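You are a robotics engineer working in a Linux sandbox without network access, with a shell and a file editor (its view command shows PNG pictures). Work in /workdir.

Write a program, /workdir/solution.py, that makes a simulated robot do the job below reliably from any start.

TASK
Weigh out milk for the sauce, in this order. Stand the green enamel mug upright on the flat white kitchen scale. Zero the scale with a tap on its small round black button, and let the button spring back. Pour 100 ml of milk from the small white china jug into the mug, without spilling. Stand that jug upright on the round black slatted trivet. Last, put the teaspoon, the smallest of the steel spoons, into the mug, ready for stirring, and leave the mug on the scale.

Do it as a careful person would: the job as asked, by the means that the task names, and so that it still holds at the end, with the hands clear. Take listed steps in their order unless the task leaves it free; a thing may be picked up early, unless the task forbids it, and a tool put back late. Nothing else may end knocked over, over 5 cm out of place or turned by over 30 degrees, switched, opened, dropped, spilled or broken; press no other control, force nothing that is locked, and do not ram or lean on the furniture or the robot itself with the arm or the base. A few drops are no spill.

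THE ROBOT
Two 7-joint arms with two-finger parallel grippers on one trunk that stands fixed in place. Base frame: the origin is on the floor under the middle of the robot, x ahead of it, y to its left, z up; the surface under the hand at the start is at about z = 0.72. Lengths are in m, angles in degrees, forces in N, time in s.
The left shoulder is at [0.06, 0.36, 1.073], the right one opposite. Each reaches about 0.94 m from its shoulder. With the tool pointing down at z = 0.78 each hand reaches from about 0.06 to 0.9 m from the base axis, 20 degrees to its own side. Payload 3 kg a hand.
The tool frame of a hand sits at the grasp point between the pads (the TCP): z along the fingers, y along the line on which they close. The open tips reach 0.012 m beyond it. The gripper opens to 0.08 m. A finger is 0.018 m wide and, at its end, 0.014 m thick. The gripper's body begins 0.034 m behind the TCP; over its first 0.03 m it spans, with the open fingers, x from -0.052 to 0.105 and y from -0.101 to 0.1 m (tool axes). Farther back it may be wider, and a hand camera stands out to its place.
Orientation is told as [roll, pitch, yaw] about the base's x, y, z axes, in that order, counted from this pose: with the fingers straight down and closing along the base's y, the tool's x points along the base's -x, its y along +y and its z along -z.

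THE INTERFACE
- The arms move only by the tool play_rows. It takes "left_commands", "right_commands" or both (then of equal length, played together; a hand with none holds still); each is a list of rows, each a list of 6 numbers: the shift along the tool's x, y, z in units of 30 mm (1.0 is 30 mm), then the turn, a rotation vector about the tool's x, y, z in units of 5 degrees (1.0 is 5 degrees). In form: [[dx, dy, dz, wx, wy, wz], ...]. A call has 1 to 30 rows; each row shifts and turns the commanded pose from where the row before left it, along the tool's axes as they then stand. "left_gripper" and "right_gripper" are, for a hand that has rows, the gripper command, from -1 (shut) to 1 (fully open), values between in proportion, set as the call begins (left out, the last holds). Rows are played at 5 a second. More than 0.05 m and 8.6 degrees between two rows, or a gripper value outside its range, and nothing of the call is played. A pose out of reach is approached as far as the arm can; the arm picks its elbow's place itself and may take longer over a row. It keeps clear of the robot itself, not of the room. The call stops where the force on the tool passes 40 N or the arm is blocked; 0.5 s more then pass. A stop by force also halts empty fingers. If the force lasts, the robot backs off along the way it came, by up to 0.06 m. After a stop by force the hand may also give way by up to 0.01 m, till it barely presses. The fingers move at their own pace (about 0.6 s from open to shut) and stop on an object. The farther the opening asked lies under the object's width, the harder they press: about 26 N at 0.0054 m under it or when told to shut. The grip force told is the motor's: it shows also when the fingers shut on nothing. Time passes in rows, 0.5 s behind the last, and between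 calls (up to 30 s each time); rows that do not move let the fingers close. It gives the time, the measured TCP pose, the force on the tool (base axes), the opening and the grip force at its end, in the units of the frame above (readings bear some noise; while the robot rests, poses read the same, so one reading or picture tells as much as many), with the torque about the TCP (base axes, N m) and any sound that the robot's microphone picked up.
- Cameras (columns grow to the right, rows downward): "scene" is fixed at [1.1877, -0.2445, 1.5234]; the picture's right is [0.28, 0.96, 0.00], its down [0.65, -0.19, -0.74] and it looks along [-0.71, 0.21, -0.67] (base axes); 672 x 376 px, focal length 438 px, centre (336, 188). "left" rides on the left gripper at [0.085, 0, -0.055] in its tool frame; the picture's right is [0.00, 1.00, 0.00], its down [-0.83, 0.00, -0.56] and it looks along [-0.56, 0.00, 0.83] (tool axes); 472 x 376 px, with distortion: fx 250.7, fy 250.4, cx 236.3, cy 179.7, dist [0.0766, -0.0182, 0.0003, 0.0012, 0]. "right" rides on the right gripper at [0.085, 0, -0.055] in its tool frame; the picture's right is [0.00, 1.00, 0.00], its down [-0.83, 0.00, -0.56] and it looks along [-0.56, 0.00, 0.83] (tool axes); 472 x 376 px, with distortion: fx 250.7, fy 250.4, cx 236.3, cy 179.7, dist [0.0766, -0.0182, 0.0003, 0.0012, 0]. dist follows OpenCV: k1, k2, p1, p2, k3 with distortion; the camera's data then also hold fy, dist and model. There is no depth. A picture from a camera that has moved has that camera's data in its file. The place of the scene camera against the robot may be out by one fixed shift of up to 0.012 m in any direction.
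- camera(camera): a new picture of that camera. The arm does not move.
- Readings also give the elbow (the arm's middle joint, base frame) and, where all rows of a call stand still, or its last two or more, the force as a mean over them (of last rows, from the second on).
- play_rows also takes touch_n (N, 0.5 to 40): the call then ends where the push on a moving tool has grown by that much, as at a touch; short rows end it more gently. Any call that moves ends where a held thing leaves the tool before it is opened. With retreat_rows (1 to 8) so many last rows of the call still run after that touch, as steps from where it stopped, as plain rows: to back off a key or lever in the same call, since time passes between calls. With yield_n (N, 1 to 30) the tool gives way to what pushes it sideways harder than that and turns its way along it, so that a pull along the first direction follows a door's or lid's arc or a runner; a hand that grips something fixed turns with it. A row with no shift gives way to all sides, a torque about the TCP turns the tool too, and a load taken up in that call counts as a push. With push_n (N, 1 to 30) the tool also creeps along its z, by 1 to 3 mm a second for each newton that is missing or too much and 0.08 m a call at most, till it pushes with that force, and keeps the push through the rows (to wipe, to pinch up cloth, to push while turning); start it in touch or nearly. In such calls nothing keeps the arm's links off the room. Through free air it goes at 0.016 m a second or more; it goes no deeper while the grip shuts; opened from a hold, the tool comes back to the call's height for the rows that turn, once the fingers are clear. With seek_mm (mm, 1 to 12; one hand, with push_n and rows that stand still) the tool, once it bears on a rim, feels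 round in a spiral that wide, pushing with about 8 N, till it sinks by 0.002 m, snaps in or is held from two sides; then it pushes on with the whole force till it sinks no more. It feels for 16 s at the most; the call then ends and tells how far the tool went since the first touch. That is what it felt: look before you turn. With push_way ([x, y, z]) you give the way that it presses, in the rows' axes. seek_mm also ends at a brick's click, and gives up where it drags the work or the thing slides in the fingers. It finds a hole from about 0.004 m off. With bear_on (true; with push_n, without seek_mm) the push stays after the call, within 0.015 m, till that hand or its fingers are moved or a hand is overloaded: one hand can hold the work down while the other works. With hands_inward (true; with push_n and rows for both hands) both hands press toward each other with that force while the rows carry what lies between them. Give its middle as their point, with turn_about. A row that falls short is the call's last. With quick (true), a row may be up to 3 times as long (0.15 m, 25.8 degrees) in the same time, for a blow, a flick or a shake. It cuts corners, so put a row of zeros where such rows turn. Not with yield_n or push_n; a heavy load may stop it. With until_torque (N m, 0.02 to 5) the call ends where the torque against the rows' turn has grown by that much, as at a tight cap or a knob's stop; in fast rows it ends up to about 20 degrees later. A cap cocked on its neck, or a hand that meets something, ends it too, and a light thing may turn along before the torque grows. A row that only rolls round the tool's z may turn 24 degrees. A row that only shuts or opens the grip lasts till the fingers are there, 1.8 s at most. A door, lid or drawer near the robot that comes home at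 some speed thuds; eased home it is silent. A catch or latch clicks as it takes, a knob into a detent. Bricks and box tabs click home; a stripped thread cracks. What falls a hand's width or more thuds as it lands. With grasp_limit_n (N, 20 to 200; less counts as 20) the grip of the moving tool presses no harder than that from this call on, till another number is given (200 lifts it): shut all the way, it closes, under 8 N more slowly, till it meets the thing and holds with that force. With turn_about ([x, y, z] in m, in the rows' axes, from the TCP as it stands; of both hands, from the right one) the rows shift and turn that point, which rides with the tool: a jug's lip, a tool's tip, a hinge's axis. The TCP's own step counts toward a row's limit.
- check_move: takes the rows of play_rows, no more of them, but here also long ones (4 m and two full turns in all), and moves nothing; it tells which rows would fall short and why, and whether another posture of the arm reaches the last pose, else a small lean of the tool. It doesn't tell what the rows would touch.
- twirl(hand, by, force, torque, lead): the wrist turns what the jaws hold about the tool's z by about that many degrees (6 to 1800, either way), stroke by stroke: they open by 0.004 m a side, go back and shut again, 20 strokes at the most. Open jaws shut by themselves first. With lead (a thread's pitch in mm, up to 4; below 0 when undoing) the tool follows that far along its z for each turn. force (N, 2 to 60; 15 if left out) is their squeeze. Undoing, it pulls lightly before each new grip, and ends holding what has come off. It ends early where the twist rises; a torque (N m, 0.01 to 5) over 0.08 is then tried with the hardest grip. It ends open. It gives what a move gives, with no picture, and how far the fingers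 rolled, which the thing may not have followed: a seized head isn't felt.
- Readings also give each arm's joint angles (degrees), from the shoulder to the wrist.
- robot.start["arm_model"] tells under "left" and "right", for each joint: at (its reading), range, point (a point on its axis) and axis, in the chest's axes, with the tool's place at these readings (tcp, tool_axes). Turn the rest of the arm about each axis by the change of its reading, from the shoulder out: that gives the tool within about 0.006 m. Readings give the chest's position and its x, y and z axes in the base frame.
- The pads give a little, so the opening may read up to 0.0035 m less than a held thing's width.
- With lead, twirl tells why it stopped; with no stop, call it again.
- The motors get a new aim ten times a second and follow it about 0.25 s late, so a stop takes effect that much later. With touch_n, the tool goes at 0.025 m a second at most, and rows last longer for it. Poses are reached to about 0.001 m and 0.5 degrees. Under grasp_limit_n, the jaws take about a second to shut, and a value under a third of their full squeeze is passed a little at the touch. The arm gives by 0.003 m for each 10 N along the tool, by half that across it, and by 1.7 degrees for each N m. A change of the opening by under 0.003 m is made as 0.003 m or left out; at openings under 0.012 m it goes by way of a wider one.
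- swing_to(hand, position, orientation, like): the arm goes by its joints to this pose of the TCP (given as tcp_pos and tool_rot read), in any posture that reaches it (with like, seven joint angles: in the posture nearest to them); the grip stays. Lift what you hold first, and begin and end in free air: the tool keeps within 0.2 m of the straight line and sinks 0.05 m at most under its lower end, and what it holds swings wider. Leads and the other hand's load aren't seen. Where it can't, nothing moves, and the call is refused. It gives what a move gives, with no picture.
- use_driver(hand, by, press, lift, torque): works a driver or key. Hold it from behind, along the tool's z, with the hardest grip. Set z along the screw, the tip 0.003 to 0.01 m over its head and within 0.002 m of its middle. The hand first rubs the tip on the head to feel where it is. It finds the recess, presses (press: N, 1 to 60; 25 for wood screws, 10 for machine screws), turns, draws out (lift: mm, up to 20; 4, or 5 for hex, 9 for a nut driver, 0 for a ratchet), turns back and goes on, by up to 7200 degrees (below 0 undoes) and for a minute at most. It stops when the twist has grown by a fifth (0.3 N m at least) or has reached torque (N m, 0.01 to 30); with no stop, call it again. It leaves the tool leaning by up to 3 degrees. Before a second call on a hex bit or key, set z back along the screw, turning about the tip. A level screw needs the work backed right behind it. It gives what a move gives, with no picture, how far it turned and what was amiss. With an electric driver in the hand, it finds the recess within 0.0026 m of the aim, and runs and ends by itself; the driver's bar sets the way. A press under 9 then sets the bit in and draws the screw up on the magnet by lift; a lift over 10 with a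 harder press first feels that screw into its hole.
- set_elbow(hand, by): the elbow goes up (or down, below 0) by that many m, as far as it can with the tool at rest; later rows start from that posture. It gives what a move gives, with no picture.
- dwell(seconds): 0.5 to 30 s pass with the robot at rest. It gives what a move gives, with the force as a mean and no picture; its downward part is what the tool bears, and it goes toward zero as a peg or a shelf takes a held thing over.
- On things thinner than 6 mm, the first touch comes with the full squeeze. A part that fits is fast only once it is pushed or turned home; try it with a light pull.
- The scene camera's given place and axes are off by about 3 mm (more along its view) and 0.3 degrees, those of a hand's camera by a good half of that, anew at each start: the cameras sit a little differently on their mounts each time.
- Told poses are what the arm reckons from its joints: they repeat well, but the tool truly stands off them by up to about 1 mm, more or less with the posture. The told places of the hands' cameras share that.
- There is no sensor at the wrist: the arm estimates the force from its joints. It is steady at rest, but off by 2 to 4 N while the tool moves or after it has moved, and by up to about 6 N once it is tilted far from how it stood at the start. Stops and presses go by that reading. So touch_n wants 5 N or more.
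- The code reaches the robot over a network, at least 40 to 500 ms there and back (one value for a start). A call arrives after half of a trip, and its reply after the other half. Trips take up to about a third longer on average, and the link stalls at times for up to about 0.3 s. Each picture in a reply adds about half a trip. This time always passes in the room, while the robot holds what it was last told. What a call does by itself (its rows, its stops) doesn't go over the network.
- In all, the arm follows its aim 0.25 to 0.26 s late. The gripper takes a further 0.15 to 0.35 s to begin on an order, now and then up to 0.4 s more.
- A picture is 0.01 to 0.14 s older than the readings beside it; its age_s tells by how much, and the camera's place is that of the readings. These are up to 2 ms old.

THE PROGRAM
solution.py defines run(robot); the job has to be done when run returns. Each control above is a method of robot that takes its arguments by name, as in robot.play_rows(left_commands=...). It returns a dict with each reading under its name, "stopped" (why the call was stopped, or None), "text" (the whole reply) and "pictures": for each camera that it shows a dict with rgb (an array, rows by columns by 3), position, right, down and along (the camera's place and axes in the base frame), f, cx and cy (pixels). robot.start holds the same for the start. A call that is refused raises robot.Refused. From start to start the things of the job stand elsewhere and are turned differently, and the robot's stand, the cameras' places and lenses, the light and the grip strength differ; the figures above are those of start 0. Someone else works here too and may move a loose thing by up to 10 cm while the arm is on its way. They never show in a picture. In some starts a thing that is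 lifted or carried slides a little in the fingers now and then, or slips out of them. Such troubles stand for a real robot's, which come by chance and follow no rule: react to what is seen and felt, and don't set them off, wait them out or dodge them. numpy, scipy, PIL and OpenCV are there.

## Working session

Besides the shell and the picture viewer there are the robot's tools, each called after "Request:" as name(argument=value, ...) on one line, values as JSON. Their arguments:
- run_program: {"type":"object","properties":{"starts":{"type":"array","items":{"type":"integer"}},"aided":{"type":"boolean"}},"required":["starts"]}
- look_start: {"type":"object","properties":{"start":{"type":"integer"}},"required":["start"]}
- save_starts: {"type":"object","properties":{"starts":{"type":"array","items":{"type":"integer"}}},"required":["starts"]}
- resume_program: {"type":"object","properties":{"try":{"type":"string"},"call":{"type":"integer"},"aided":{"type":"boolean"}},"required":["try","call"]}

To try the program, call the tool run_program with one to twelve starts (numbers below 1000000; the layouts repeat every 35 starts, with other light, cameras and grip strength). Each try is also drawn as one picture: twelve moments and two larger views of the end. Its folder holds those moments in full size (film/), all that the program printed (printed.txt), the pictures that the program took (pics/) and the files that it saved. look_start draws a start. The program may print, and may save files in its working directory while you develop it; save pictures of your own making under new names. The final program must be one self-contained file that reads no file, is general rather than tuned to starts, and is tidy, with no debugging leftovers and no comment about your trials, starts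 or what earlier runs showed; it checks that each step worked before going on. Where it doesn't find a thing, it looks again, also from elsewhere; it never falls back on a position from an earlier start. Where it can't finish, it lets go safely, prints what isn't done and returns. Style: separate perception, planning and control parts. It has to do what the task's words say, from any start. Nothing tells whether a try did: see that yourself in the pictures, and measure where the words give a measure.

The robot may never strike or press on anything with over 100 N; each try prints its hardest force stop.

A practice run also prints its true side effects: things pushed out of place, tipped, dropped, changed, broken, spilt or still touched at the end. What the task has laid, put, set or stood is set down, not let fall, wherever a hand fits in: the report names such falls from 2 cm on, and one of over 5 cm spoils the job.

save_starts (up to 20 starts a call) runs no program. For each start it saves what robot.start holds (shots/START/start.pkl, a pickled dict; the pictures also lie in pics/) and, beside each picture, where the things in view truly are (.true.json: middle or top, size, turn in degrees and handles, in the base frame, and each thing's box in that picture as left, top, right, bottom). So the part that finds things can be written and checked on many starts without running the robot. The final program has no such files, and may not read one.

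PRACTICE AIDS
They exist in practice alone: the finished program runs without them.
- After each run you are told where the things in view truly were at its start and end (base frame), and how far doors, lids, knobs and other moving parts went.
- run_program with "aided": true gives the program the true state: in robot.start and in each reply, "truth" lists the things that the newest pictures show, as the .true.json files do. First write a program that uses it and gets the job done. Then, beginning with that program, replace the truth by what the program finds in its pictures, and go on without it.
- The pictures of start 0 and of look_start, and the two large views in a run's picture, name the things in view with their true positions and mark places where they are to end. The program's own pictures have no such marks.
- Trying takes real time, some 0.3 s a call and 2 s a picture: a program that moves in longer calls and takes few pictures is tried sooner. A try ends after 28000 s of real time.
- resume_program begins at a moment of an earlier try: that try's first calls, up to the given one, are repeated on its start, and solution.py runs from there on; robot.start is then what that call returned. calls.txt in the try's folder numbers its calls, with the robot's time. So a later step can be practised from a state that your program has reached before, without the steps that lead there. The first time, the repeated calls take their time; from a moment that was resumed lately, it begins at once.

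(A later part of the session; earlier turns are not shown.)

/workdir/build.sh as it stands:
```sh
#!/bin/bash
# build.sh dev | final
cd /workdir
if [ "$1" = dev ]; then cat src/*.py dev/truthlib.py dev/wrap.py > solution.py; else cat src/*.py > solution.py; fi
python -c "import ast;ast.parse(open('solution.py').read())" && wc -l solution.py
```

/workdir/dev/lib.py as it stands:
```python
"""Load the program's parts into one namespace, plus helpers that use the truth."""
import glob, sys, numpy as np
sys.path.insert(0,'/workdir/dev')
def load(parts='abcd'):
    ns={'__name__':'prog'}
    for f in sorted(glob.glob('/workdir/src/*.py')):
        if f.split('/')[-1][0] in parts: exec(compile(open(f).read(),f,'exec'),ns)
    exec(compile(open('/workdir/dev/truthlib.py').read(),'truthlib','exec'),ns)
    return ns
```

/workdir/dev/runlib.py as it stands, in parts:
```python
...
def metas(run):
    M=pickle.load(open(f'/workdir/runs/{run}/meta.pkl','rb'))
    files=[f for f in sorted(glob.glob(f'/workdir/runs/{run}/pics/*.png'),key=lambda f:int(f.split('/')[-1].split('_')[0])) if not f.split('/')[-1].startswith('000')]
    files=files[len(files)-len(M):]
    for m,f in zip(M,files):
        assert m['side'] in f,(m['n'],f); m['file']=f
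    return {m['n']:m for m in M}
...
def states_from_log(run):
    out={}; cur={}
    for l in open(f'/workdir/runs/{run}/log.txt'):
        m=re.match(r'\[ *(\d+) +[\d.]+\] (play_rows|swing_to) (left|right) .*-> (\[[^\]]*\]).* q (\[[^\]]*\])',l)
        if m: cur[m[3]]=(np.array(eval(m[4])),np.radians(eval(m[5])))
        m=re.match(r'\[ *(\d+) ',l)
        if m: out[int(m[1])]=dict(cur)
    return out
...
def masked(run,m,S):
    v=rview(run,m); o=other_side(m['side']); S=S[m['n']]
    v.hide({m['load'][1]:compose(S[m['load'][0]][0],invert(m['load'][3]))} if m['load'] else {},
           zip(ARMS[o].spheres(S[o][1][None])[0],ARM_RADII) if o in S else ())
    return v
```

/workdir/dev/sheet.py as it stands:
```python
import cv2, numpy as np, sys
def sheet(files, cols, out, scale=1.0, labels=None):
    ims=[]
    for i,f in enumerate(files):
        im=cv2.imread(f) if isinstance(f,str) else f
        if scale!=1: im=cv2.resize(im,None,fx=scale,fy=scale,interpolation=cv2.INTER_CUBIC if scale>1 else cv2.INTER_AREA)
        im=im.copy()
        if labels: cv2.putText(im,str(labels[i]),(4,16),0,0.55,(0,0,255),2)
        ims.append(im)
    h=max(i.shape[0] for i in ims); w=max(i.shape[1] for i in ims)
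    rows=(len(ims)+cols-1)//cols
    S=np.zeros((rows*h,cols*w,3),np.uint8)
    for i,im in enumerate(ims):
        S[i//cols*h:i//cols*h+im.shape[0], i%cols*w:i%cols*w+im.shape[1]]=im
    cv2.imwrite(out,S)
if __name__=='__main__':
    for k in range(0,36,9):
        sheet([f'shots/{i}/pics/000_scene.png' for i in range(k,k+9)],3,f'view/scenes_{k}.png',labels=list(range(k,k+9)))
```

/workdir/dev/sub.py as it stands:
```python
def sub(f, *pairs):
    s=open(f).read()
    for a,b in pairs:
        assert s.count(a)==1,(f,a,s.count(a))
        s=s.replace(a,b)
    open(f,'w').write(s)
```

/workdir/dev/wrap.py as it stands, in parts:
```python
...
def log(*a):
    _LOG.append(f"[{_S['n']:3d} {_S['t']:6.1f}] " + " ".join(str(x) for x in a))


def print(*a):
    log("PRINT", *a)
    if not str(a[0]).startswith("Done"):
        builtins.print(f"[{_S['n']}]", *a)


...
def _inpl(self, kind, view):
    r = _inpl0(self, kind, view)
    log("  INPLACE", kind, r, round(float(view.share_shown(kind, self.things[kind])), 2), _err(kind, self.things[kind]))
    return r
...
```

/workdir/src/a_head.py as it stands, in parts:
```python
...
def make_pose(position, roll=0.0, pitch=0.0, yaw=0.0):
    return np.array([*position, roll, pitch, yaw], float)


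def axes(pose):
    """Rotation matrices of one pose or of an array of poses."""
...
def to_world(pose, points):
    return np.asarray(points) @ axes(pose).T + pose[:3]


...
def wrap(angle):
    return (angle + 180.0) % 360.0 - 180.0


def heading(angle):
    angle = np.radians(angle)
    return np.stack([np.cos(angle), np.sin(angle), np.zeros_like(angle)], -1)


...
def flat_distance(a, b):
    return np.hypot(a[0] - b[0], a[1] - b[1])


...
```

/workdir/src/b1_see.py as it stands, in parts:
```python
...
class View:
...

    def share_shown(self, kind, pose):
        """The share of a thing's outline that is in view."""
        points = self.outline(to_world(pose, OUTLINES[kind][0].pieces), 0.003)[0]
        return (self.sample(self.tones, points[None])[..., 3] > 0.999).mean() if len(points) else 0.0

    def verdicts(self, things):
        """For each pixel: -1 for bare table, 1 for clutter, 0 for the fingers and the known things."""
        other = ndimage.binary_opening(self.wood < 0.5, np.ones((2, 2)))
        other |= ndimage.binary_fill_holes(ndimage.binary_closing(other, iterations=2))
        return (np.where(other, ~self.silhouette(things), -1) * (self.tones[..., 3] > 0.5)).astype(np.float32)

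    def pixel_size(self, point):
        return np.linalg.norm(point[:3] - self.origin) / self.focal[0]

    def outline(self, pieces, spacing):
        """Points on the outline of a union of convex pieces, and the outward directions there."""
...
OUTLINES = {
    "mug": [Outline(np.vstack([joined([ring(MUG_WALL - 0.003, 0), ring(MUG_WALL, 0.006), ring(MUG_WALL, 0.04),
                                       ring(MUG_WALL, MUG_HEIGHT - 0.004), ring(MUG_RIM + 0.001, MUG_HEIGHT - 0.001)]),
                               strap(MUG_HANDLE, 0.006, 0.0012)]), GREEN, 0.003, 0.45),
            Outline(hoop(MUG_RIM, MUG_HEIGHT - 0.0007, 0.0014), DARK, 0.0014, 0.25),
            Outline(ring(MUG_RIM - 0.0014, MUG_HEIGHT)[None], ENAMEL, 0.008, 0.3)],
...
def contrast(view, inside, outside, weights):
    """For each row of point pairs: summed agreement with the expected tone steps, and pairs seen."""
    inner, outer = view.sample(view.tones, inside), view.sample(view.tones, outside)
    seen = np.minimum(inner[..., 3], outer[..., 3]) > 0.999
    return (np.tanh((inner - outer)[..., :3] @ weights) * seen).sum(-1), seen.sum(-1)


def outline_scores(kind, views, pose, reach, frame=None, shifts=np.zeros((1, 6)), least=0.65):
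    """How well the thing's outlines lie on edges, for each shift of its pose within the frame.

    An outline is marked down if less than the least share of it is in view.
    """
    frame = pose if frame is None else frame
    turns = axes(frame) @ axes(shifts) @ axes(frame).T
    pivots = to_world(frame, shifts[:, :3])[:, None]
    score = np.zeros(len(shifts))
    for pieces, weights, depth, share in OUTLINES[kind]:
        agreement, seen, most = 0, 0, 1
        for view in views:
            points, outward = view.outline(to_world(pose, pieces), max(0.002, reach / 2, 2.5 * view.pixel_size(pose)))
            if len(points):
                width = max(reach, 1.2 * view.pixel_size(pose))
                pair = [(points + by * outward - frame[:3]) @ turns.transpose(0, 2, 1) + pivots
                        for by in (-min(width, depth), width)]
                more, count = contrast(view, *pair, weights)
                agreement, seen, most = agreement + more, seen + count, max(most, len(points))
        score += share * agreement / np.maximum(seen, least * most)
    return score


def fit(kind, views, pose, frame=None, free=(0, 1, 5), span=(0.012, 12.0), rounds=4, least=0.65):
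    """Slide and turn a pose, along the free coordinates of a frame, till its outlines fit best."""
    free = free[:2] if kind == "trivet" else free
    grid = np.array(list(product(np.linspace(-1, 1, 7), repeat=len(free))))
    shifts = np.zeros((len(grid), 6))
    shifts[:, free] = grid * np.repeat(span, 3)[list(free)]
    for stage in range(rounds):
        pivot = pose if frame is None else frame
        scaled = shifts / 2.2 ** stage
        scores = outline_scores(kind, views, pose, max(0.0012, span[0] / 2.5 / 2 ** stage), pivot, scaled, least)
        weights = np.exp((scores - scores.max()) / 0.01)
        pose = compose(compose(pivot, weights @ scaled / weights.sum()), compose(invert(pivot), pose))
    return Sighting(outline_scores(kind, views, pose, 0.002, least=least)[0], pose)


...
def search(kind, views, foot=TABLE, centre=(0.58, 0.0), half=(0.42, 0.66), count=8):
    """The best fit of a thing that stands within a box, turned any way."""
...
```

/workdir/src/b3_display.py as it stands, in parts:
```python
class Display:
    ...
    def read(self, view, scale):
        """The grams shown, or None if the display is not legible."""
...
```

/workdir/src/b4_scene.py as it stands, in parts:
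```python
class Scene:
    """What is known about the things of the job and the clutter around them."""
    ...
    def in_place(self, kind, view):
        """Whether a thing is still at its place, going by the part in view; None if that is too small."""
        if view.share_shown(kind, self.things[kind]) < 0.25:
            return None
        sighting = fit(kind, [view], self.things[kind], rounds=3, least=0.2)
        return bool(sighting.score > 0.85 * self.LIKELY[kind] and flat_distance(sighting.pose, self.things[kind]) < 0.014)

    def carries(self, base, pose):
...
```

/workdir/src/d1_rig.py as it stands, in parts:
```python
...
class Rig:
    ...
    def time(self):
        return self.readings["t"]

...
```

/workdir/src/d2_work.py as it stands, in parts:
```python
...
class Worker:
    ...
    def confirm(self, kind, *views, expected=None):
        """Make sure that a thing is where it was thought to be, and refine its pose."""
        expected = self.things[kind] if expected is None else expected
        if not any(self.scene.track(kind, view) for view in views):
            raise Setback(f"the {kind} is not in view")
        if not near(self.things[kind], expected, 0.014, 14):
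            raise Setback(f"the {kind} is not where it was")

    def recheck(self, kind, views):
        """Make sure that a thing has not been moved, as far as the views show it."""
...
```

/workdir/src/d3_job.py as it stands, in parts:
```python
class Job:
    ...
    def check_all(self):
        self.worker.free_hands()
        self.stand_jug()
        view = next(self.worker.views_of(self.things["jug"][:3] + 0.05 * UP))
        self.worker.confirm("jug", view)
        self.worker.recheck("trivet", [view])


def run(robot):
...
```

View /workdir/view/a.png

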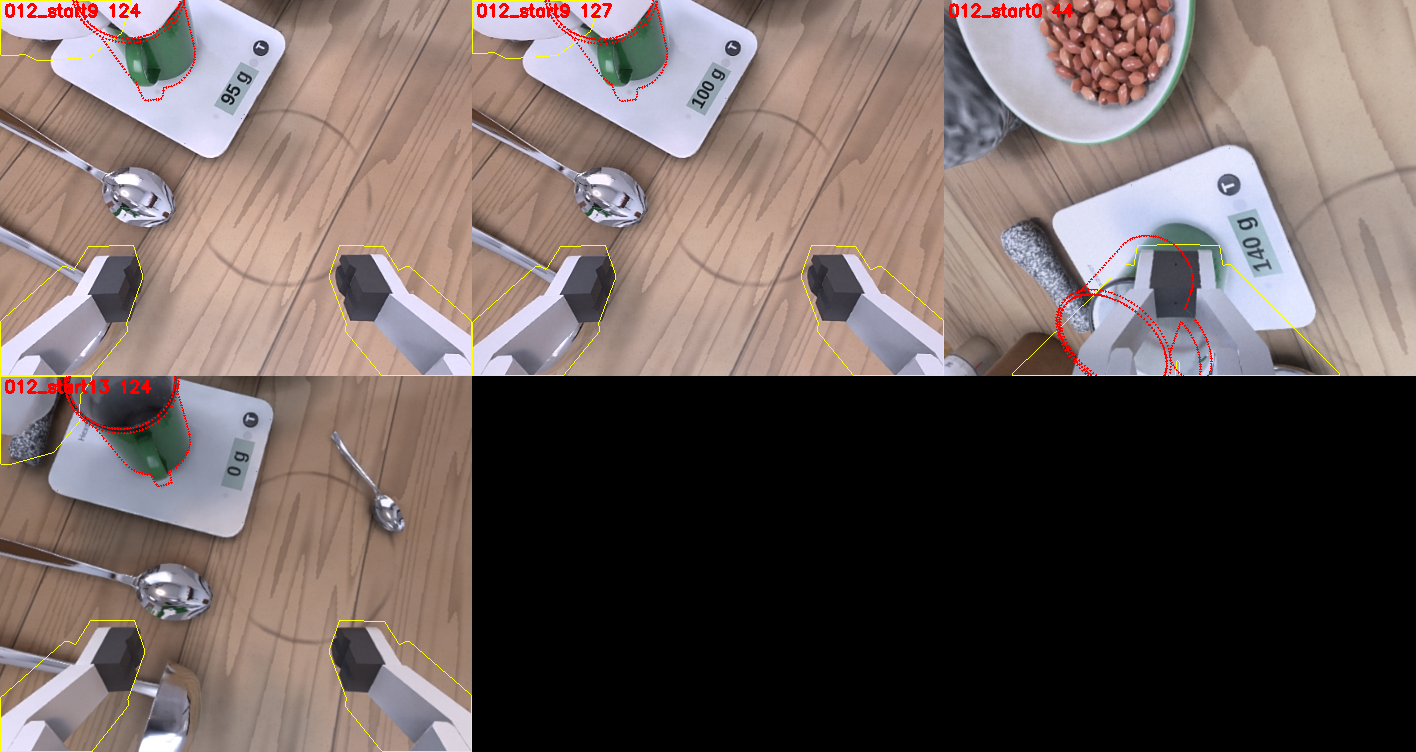

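```bash
cd /workdir/dev; python - <<'E'
from sub import sub
s=open('/workdir/src/b1_see.py').read()
a=s.index('def outline_scores('); b=s.index('def fit(kind')
s=s[:a]+'''def outline_votes(kind, views, pose, reach, frame, shifts):
    """For each outline: its share, and for each shift its agreement and the part seen, in whole outlines."""
    turns = axes(frame) @ axes(shifts) @ axes(frame).T
    pivots = to_world(frame, shifts[:, :3])[:, None]
    for pieces, weights, depth, share in OUTLINES[kind]:
        votes, most = np.zeros((2, len(shifts))), 1
        for view in views:
            points, outward = view.outline(to_world(pose, pieces), max(0.002, reach / 2, 2.5 * view.pixel_size(pose)))
            if len(points):
                width = max(reach, 1.2 * view.pixel_size(pose))
                pair = [(points + by * outward - frame[:3]) @ turns.transpose(0, 2, 1) + pivots
                        for by in (-min(width, depth), width)]
                votes += contrast(view, *pair, weights)
                most = max(most, len(points))
        yield share, *votes / most


def outline_scores(kind, views, pose, reach, frame=None, shifts=np.zeros((1, 6))):
    """How well the thing's outlines lie on edges, for each shift of its pose within the frame.

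    An outline is marked down if much of it is out of view.
    """
    votes = outline_votes(kind, views, pose, reach, pose if frame is None else frame, shifts)
    return sum(share * agreement / np.maximum(seen, 0.65) for share, agreement, seen in votes)


def glimpse(kind, view, pose):
    """The score of just the part of a thing that is in view, at or very near a pose, and that part's size."""
    shifts = np.array([make_pose((x, y, 0)) for x, y in product(np.linspace(-0.008, 0.008, 9), repeat=2)])
    votes = outline_votes(kind, [view], pose, 0.003, pose, shifts)
    agreement, seen = sum(share * np.array(pair) for share, *pair in votes)
    return (agreement / np.maximum(seen, 0.1)).max(), np.median(seen)


'''+s[b:]
a=s.index('    def share_shown('); b=s.index('    def verdicts(')
s=s[:a]+s[b:]
open('/workdir/src/b1_see.py','w').write(s)
sub('/workdir/src/b1_see.py',
('span=(0.012, 12.0), rounds=4, least=0.65):','span=(0.012, 12.0), rounds=4):'),
('pivot, scaled, least)','pivot, scaled)'),
('pose, 0.002, least=least)[0], pose)','pose, 0.002)[0], pose)'))
E
cat > t_inp.py <<'E'
from runlib import *
import re
for run in sys.argv[1:]:
    M=metas(run); S=states_from_log(run); out=[]; last=-9
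    for l in open(f'/workdir/runs/{run}/log.txt'):
        g=re.match(r'\[ *(\d+) .*INPLACE (\w+) (\w+)',l)
        if not g: continue
        n,kind=int(g[1]),g[2]; m=M[n]
        if n-last<7 and kind=='mug' and m['load'] and m['load'][1]=='jug': continue
        last=n; v=masked(run,m,S); p=m['things'][kind]; sc,sh=glimpse(kind,v,p); off=[]
        if sh<0.05: continue
        for d in (0.018,0.028,0.06):
            r=[glimpse(kind,v,p+np.r_[d*heading(a),0,0,0]) for a in range(0,360,45)]
            off.append('%d'%(100*max([a for a,b in r if b>0.12]+[0])))
        out.append(f'{n}{kind[0]} {100*sc:.0f}@{100*sh:.0f}({",".join(off)})'+('!' if g[3]=='False' else ''))
    print(run,' | '.join(out))
E
export OMP_NUM_THREADS=1; python t_inp.py 012_start9 012_start24 012_start0 012_start13
```

```text
012_start9 29s 96@52(45,45,39) | 44m 63@22(42,18,14) | 76m 68@41(37,39,15) | 85m 73@41(40,39,17) | 94m 71@41(41,41,17) | 103m 71@41(38,41,18) | 112m 72@41(40,41,14) | 121m 68@27(56,49,19) | 176t 93@60(73,43,35) | 209m 65@49(42,25,21) | 221t 76@100(53,27,22)
012_start24 40s 98@22(98,81,58) | 66m 67@25(52,21,16) | 108m 73@61(30,22,15) | 117m 70@62(28,21,15) | 126m 68@60(26,21,14) | 135m 68@59(26,23,15) | 144m 72@50(31,25,23) | 153m 75@44(44,37,17) | 162m 78@25(58,46,15) | 169m 72@52(30,23,18) | 184t 95@60(71,45,27) | 218m 64@87(39,27,10) | 234t 83@100(63,30,19)
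012_start0 29s 96@47(56,45,50) | 44m 19@20(13,13,17)! | 69s 95@47(56,42,46) | 83m 53@100(21,16,9) | 114m 75@76(47,21,25) | 123m 74@92(37,24,22) | 132m 74@84(39,23,22) | 141m 74@83(39,21,22) | 150m 75@72(45,22,28) | 159m 78@42(43,25,17) | 168m 74@74(41,19,29) | 175m 74@71(44,21,30) | 215t 93@59(92,42,30) | 246m 72@50(53,32,40) | 258t 82@100(64,27,18)
012_start13 31s 98@43(60,65,70) | 57m 52@100(22,11,10) | 100m 47@56(32,32,14) | 109m 51@56(32,25,14) | 118m 48@56(31,26,13) | 127m 60@40(42,42,18) | 136m 68@26(53,54,22) | 145m 83@9(48,29,23) | 164m 64@36(51,51,22) | 179t 92@58(63,50,26) | 215m 67@87(61,23,10) | 231t 84@100(66,25,23)
```

```bash
cd /workdir/dev; python - <<'E'
s=open('/workdir/src/b1_see.py').read()
a=s.index('def glimpse('); b=s.index('def fit(kind')
s=s[:a]+'''def glimpse(kind, view, pose):
    """Scores of just the part of a thing that is in view, at its pose and elsewhere, and that part's size."""
    offsets = np.array(list(product(np.linspace(-0.09, 0.09, 49), repeat=2)))
    here = np.hypot(*offsets.T) < 0.012
    votes = outline_votes(kind, [view], pose, 0.004, pose, np.pad(offsets, ((0, 0), (0, 4))))
    agreement, seen = sum(share * np.array(pair) for share, *pair in votes)
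    part = seen[here].mean()
    scores = agreement / np.maximum(seen, max(part, 0.1))
    return scores[here].max(), scores[~here].max(), part


'''+s[b:]
open('/workdir/src/b1_see.py','w').write(s)
E
cat > t_inp.py <<'E'
from runlib import *
import re,time
for run in sys.argv[1:]:
    M=metas(run); S=states_from_log(run); out=[]; last=-9
    for l in open(f'/workdir/runs/{run}/log.txt'):
        g=re.match(r'\[ *(\d+) .*INPLACE (\w+) (\w+)',l)
        if not g: continue
        n,kind=int(g[1]),g[2]; m=M[n]
        if n-last<7 and kind=='mug' and m['load'] and m['load'][1]=='jug': continue
        last=n; v=masked(run,m,S); p=m['things'][kind]; t0=time.time(); sc,el,sh=glimpse(kind,v,p); dt=time.time()-t0; off=[]
        if sh<0.05: continue
        for d in (0.022,0.035,0.07):
            r=[glimpse(kind,v,p+np.r_[d*heading(a),0,0,15]) for a in range(0,360,60)]
            off.append(str(sum(a>Scene.LIKELY[kind] and a>e-0.04 and b>=0.18 for a,e,b in r)))
        out.append(f'{n}{kind[0]} {100*sc:.0f}/{100*el:.0f}@{100*sh:.0f}({"".join(off)})'+('!' if g[3]=='False' else ''))
    print(run,' | '.join(out),'%.2fs'%dt)
E
export OMP_NUM_THREADS=1; (python t_inp.py 012_start9 012_start24 > /tmp/a.txt & python t_inp.py 012_start0 012_start13 > /tmp/b.txt; wait); cat /tmp/a.txt /tmp/b.txt
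```

```text
012_start9 29s 92/42@50(000) | 44m 64/31@20(000) | 76m 65/33@41(000) | 85m 68/35@41(000) | 94m 67/34@41(000) | 103m 67/28@41(000) | 112m 68/36@40(000) | 121m 69/51@26(100) | 176t 94/42@61(000) | 209m 66/36@49(100) | 221t 76/44@100(000) 0.08s
012_start24 40s 98/94@22(000) | 66m 66/39@23(000) | 108m 60/21@61(000) | 117m 59/24@62(000) | 126m 58/22@60(000) | 135m 61/20@59(000) | 144m 67/22@49(000) | 153m 73/36@43(000) | 162m 77/44@25(000) | 169m 65/20@52(000) | 184t 91/52@62(000) | 218m 62/30@87(000) | 234t 83/51@100(000) 0.07s
012_start0 29s 93/38@56(000) | 44m 14/32@18(000)! | 69s 88/39@55(000) | 83m 50/16@100(000) | 114m 70/28@75(000) | 123m 68/29@91(000) | 132m 69/30@84(000) | 141m 70/26@81(000) | 150m 69/28@72(000) | 159m 71/29@41(100) | 168m 67/29@73(000) | 175m 69/28@71(000) | 215t 91/51@61(000) | 246m 72/41@50(200) | 258t 85/53@100(000) 0.07s
012_start13 31s 94/52@42(110) | 57m 43/12@99(000) | 100m 47/22@56(000) | 109m 50/22@56(000) | 118m 47/24@55(000) | 127m 57/28@40(000) | 136m 66/38@26(000) | 145m 86/47@8(000) | 164m 64/29@36(000) | 179t 89/57@60(000) | 215m 64/43@87(100) | 231t 85/53@100(000) 0.07s
```

```bash
cd /workdir/dev; python - <<'E'
from sub import sub
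sub('/workdir/src/b4_scene.py',
('''        if view.share_shown(kind, self.things[kind]) < 0.25:
            return None
        sighting = fit(kind, [view], self.things[kind], rounds=3, least=0.2)
        return bool(sighting.score > 0.85 * self.LIKELY[kind] and flat_distance(sighting.pose, self.things[kind]) < 0.014)
''','''        here, elsewhere, part = glimpse(kind, view, self.things[kind])
        return bool(here > max(0.85 * self.LIKELY[kind], elsewhere - 0.04)) if part > 0.15 else None
'''))
sub('/workdir/src/d3_job.py',
('''        self.worker.confirm("jug", view)
        self.worker.recheck("trivet", [view])
''','''        self.worker.recheck("trivet", [view])
        self.worker.confirm("jug", view)
'''))
sub('/workdir/dev/wrap.py',('round(float(view.share_shown(kind, self.things[kind])), 2)','np.round(glimpse(kind, view, self.things[kind]), 2)'))
E
cat > chk.py <<'E'
"""Short digest of runs: low scores, large errors, stops, slides."""
import sys,re,glob,numpy as np
for pat in sys.argv[1:]:
  for d in sorted(glob.glob(f'/workdir/runs/{pat}*'),key=lambda d:(d.split('_start')[0],int(d.split('_start')[1]))):
    try: L=open(d+'/log.txt').read().splitlines()
    except OSError: print(d,'no log'); continue
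    out=[]; reads=[]; hold=None; grips=[]
    for l in L:
        m=re.match(r'\[ *(\d+) +([\d.]+)\] +(.*)',l)
        if not m: continue
        n,t=int(m[1]),m[3]
        if t.startswith('SEE'):
            k,sc=t.split()[1],float(t.split()[2]); e=re.search(r'err \[([^\]]*)\] \[([^\]]*)\]',t)
            err=np.hypot(*map(float,e[1].split()[:2])) if e else 0; a=abs(float(e[2].split()[2])) if e and k!='trivet' else 0
            if sc<{'mug':.44,'jug':.6,'spoon':.6,'scale':.62,'trivet':.62}[k] or err>7 or a>8: out.append(f'{n}:see {k} {sc} {err:.0f}mm {a:.0f}d')
        elif t.startswith('HOLD'):
            h=re.search(r'\[([^\]]*)\]',t)[1]; k=t.split()[1]
            sc=float(t.split()[2])
            if hold and hold[0]==k and hold[1]!=h and n-hold[2]<12 and sc>{'mug':.36,'jug':.45,'spoon':.5}[k]:
                dd=np.array(h.split(),float)-np.array(hold[1].split(),float); out.append(f'{n}:slid {k} {1000*np.linalg.norm(dd[:3]):.0f}mm {np.abs((dd[3:]+180)%360-180).max():.0f}d')
            if sc>{'mug':.36,'jug':.45,'spoon':.5}[k] or not hold or hold[0]!=k: hold=(k,h,n)
            else: hold=(k,hold[1],n)
        elif t.startswith('READ'):
            reads.append(t.split()[1])
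        elif t.startswith('INPLACE'):
            v=re.search(r'\[([^\]]*)\]',t)[1].split()
            if t.split()[2]=='False' or (t.split()[2]=='True' and (float(v[0])<0.42 or float(v[0])-float(v[1])<0.03)): out.append(f'{n}:inpl {t.split()[1]} {t.split()[2]} {"/".join(v)}')
        elif 'REFUSED' in t: out.append(f'{n}:refused')
        elif 'STOP' in t and 'touch_n' not in t: out.append(f'{n}:STOP {t.split("STOP")[1][:60]}')
        elif 'sound' in t: out.append(f'{n}:{t[t.index("sound"):][:50]}')
        elif t.startswith('move short') and 'touch_n' not in prev: out.append(f'{n}:short {t[11:60]}')
        elif t.startswith('PLAN') and float(t.split()[2])>9: out.append(f'{n}:cost {t.split()[2]}')
        prev=t
    r=[x for i,x in enumerate(reads) if i==0 or x!=reads[i-1]]
    print(d.split('/')[-1],'READ',','.join(r),'|','; '.join(out))
E
python chk.py 012 | cut -c1-900; cd ..; ./build.sh dev
```

```text
012_start0 READ 140,0,2,9,19,32,46,61,77,87,93,98,101,102,126 | 44:inpl mug False 27.7/-0.2/0.; 44:see mug 0.14 168mm 96d; 55:see mug 0.37 5mm 1d; 66:slid mug 0mm 0d; 83:inpl mug True -1.6/0.2/0.; 111:slid jug 0mm 0d; 114:inpl mug True -1.4/0.4/0.; 117:inpl mug True -1.4/0.4/0.; 120:inpl mug True -1.4/0.4/0.; 123:inpl mug True -1.4/0.4/0.; 126:inpl mug True -1.4/0.4/0.; 128:slid jug 0mm 0d; 129:inpl mug True -1.4/0.4/0.; 132:inpl mug True -1.4/0.4/0.; 134:slid jug 0mm 0d; 135:inpl mug True -1.4/0.4/0.; 138:inpl mug True -1.4/0.4/0.; 140:slid jug 0mm 0d; 141:inpl mug True -1.4/0.4/0.; 144:inpl mug True -1.4/0.4/0.; 147:inpl mug True -1.4/0.4/0.; 150:inpl mug True -1.4/0.4/0.; 153:inpl mug True -1.4/0.4/0.; 156:inpl mug True -1.4/0.4/0.; 159:inpl mug True -1.4/0.4/0.; 162:inpl mug True -1.4/0.4/0.; 165:inpl mug True -1.4/0.4/0.; 168:inpl mug True -1.4/0.4/0.; 171:inpl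 mug True -1.4/0.4/0.;
012_start9 READ 140,0,4,14,26,40,55,71,86,95,101,125 | 44:inpl mug True -0.2/1.9/0.; 65:slid jug 0mm 0d; 69:slid jug 0mm 0d; 76:inpl mug True -0.4/2.2/0.; 78:slid jug 0mm 0d; 79:inpl mug True -0.4/2.2/0.; 81:slid jug 0mm 0d; 82:inpl mug True -0.4/2.2/0.; 85:inpl mug True -0.4/2.2/0.; 87:slid jug 0mm 0d; 88:inpl mug True -0.4/2.2/0.; 91:inpl mug True -0.4/2.2/0.; 94:inpl mug True -0.4/2.2/0.; 97:inpl mug True -0.4/2.2/0.; 100:inpl mug True -0.4/2.2/0.; 103:inpl mug True -0.4/2.2/0.; 106:inpl mug True -0.4/2.2/0.; 108:slid jug 0mm 0d; 109:inpl mug True -0.4/2.2/0.; 112:inpl mug True -0.4/2.2/0.; 114:slid jug 0mm 0d; 115:inpl mug True -0.4/2.2/0.; 117:slid jug 0mm 0d; 118:inpl mug True -0.4/2.2/0.; 121:inpl mug True -0.4/2.2/0.; 123:slid jug 0mm 0d; 124:inpl mug True -0.4/2.2/0.; 127:inpl mug False -0.4/2.2/0.; 167:slid jug 0mm 0d; 169:slid jug 0mm 0d; 171:slid jug 0mm 0d; 173:slid jug 0mm 
012_start13 READ None,140,None,140,None,0,None,0,2,12,23,37,51,66,81,92,97,100,101,103,104,None,104,None,128 | 22:slid mug 5mm 1d; 31:inpl scale True 0.6/1.1/0.; 57:inpl mug True -1.3/1.4/0.; 93:slid jug 0mm 0d; 100:inpl mug True -1.6/1.4/0.; 103:inpl mug True -1.6/1.4/0.; 106:inpl mug True -1.6/1.4/0.; 109:inpl mug True -1.6/1.4/0.; 112:inpl mug True -1.6/1.4/0.; 114:slid jug 0mm 0d; 115:inpl mug True -1.6/1.4/0.; 118:inpl mug True -1.6/1.4/0.; 121:inpl mug True -1.6/1.4/0.; 123:slid jug 0mm 0d; 124:inpl mug True -1.6/1.4/0.; 127:inpl mug True -1.6/1.4/0.; 130:inpl mug True -1.6/1.4/0.; 133:inpl mug True -1.6/1.4/0.; 136:inpl mug True -1.6/1.4/0.; 139:inpl mug True -1.6/1.4/0.; 142:inpl mug True -1.6/1.4/0.; 162:slid jug 0mm 0d; 164:inpl mug True -1.6/1.4/0.; 179:inpl trivet True -2.2/0.1/0.; 205:slid spoon 0mm 0d; 215:inpl mug True -1.3/1.6/0.; 231:inpl trivet True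 -2.2/0.1/0.
012_start24 READ None,140,None,140,None,0,None,0,2,11,21,33,48,63,79,91,95,99,101,102,None,102,None,126 | 15:see mug 0.12 144mm 49d; 66:inpl mug True 0.1/1.2/0.; 97:slid jug 0mm 0d; 101:slid jug 0mm 0d; 103:slid jug 0mm 0d; 108:inpl mug True 0.1/1./0.; 110:slid jug 0mm 0d; 111:inpl mug True 0.1/1./0.; 114:inpl mug True 0.1/1./0.; 116:slid jug 0mm 0d; 117:inpl mug True 0.1/1./0.; 119:slid jug 0mm 0d; 120:inpl mug True 0.1/1./0.; 123:inpl mug True 0.1/1./0.; 126:inpl mug True 0.1/1./0.; 129:inpl mug True 0.1/1./0.; 132:inpl mug True 0.1/1./0.; 135:inpl mug True 0.1/1./0.; 138:inpl mug True 0.1/1./0.; 141:inpl mug True 0.1/1./0.; 144:inpl mug True 0.1/1./0.; 147:inpl mug True 0.1/1./0.; 150:inpl mug True 0.1/1./0.; 153:inpl mug True 0.1/1./0.; 156:inpl mug True 0.1/1./0.; 158:slid jug 0mm 0d; 159:inpl mug True 0.1/1./0.; 161:slid jug 0mm 0d; 162:inpl mug True 0.1/1./0.; 165:inpl mug True 0.
1904 solution.py
```

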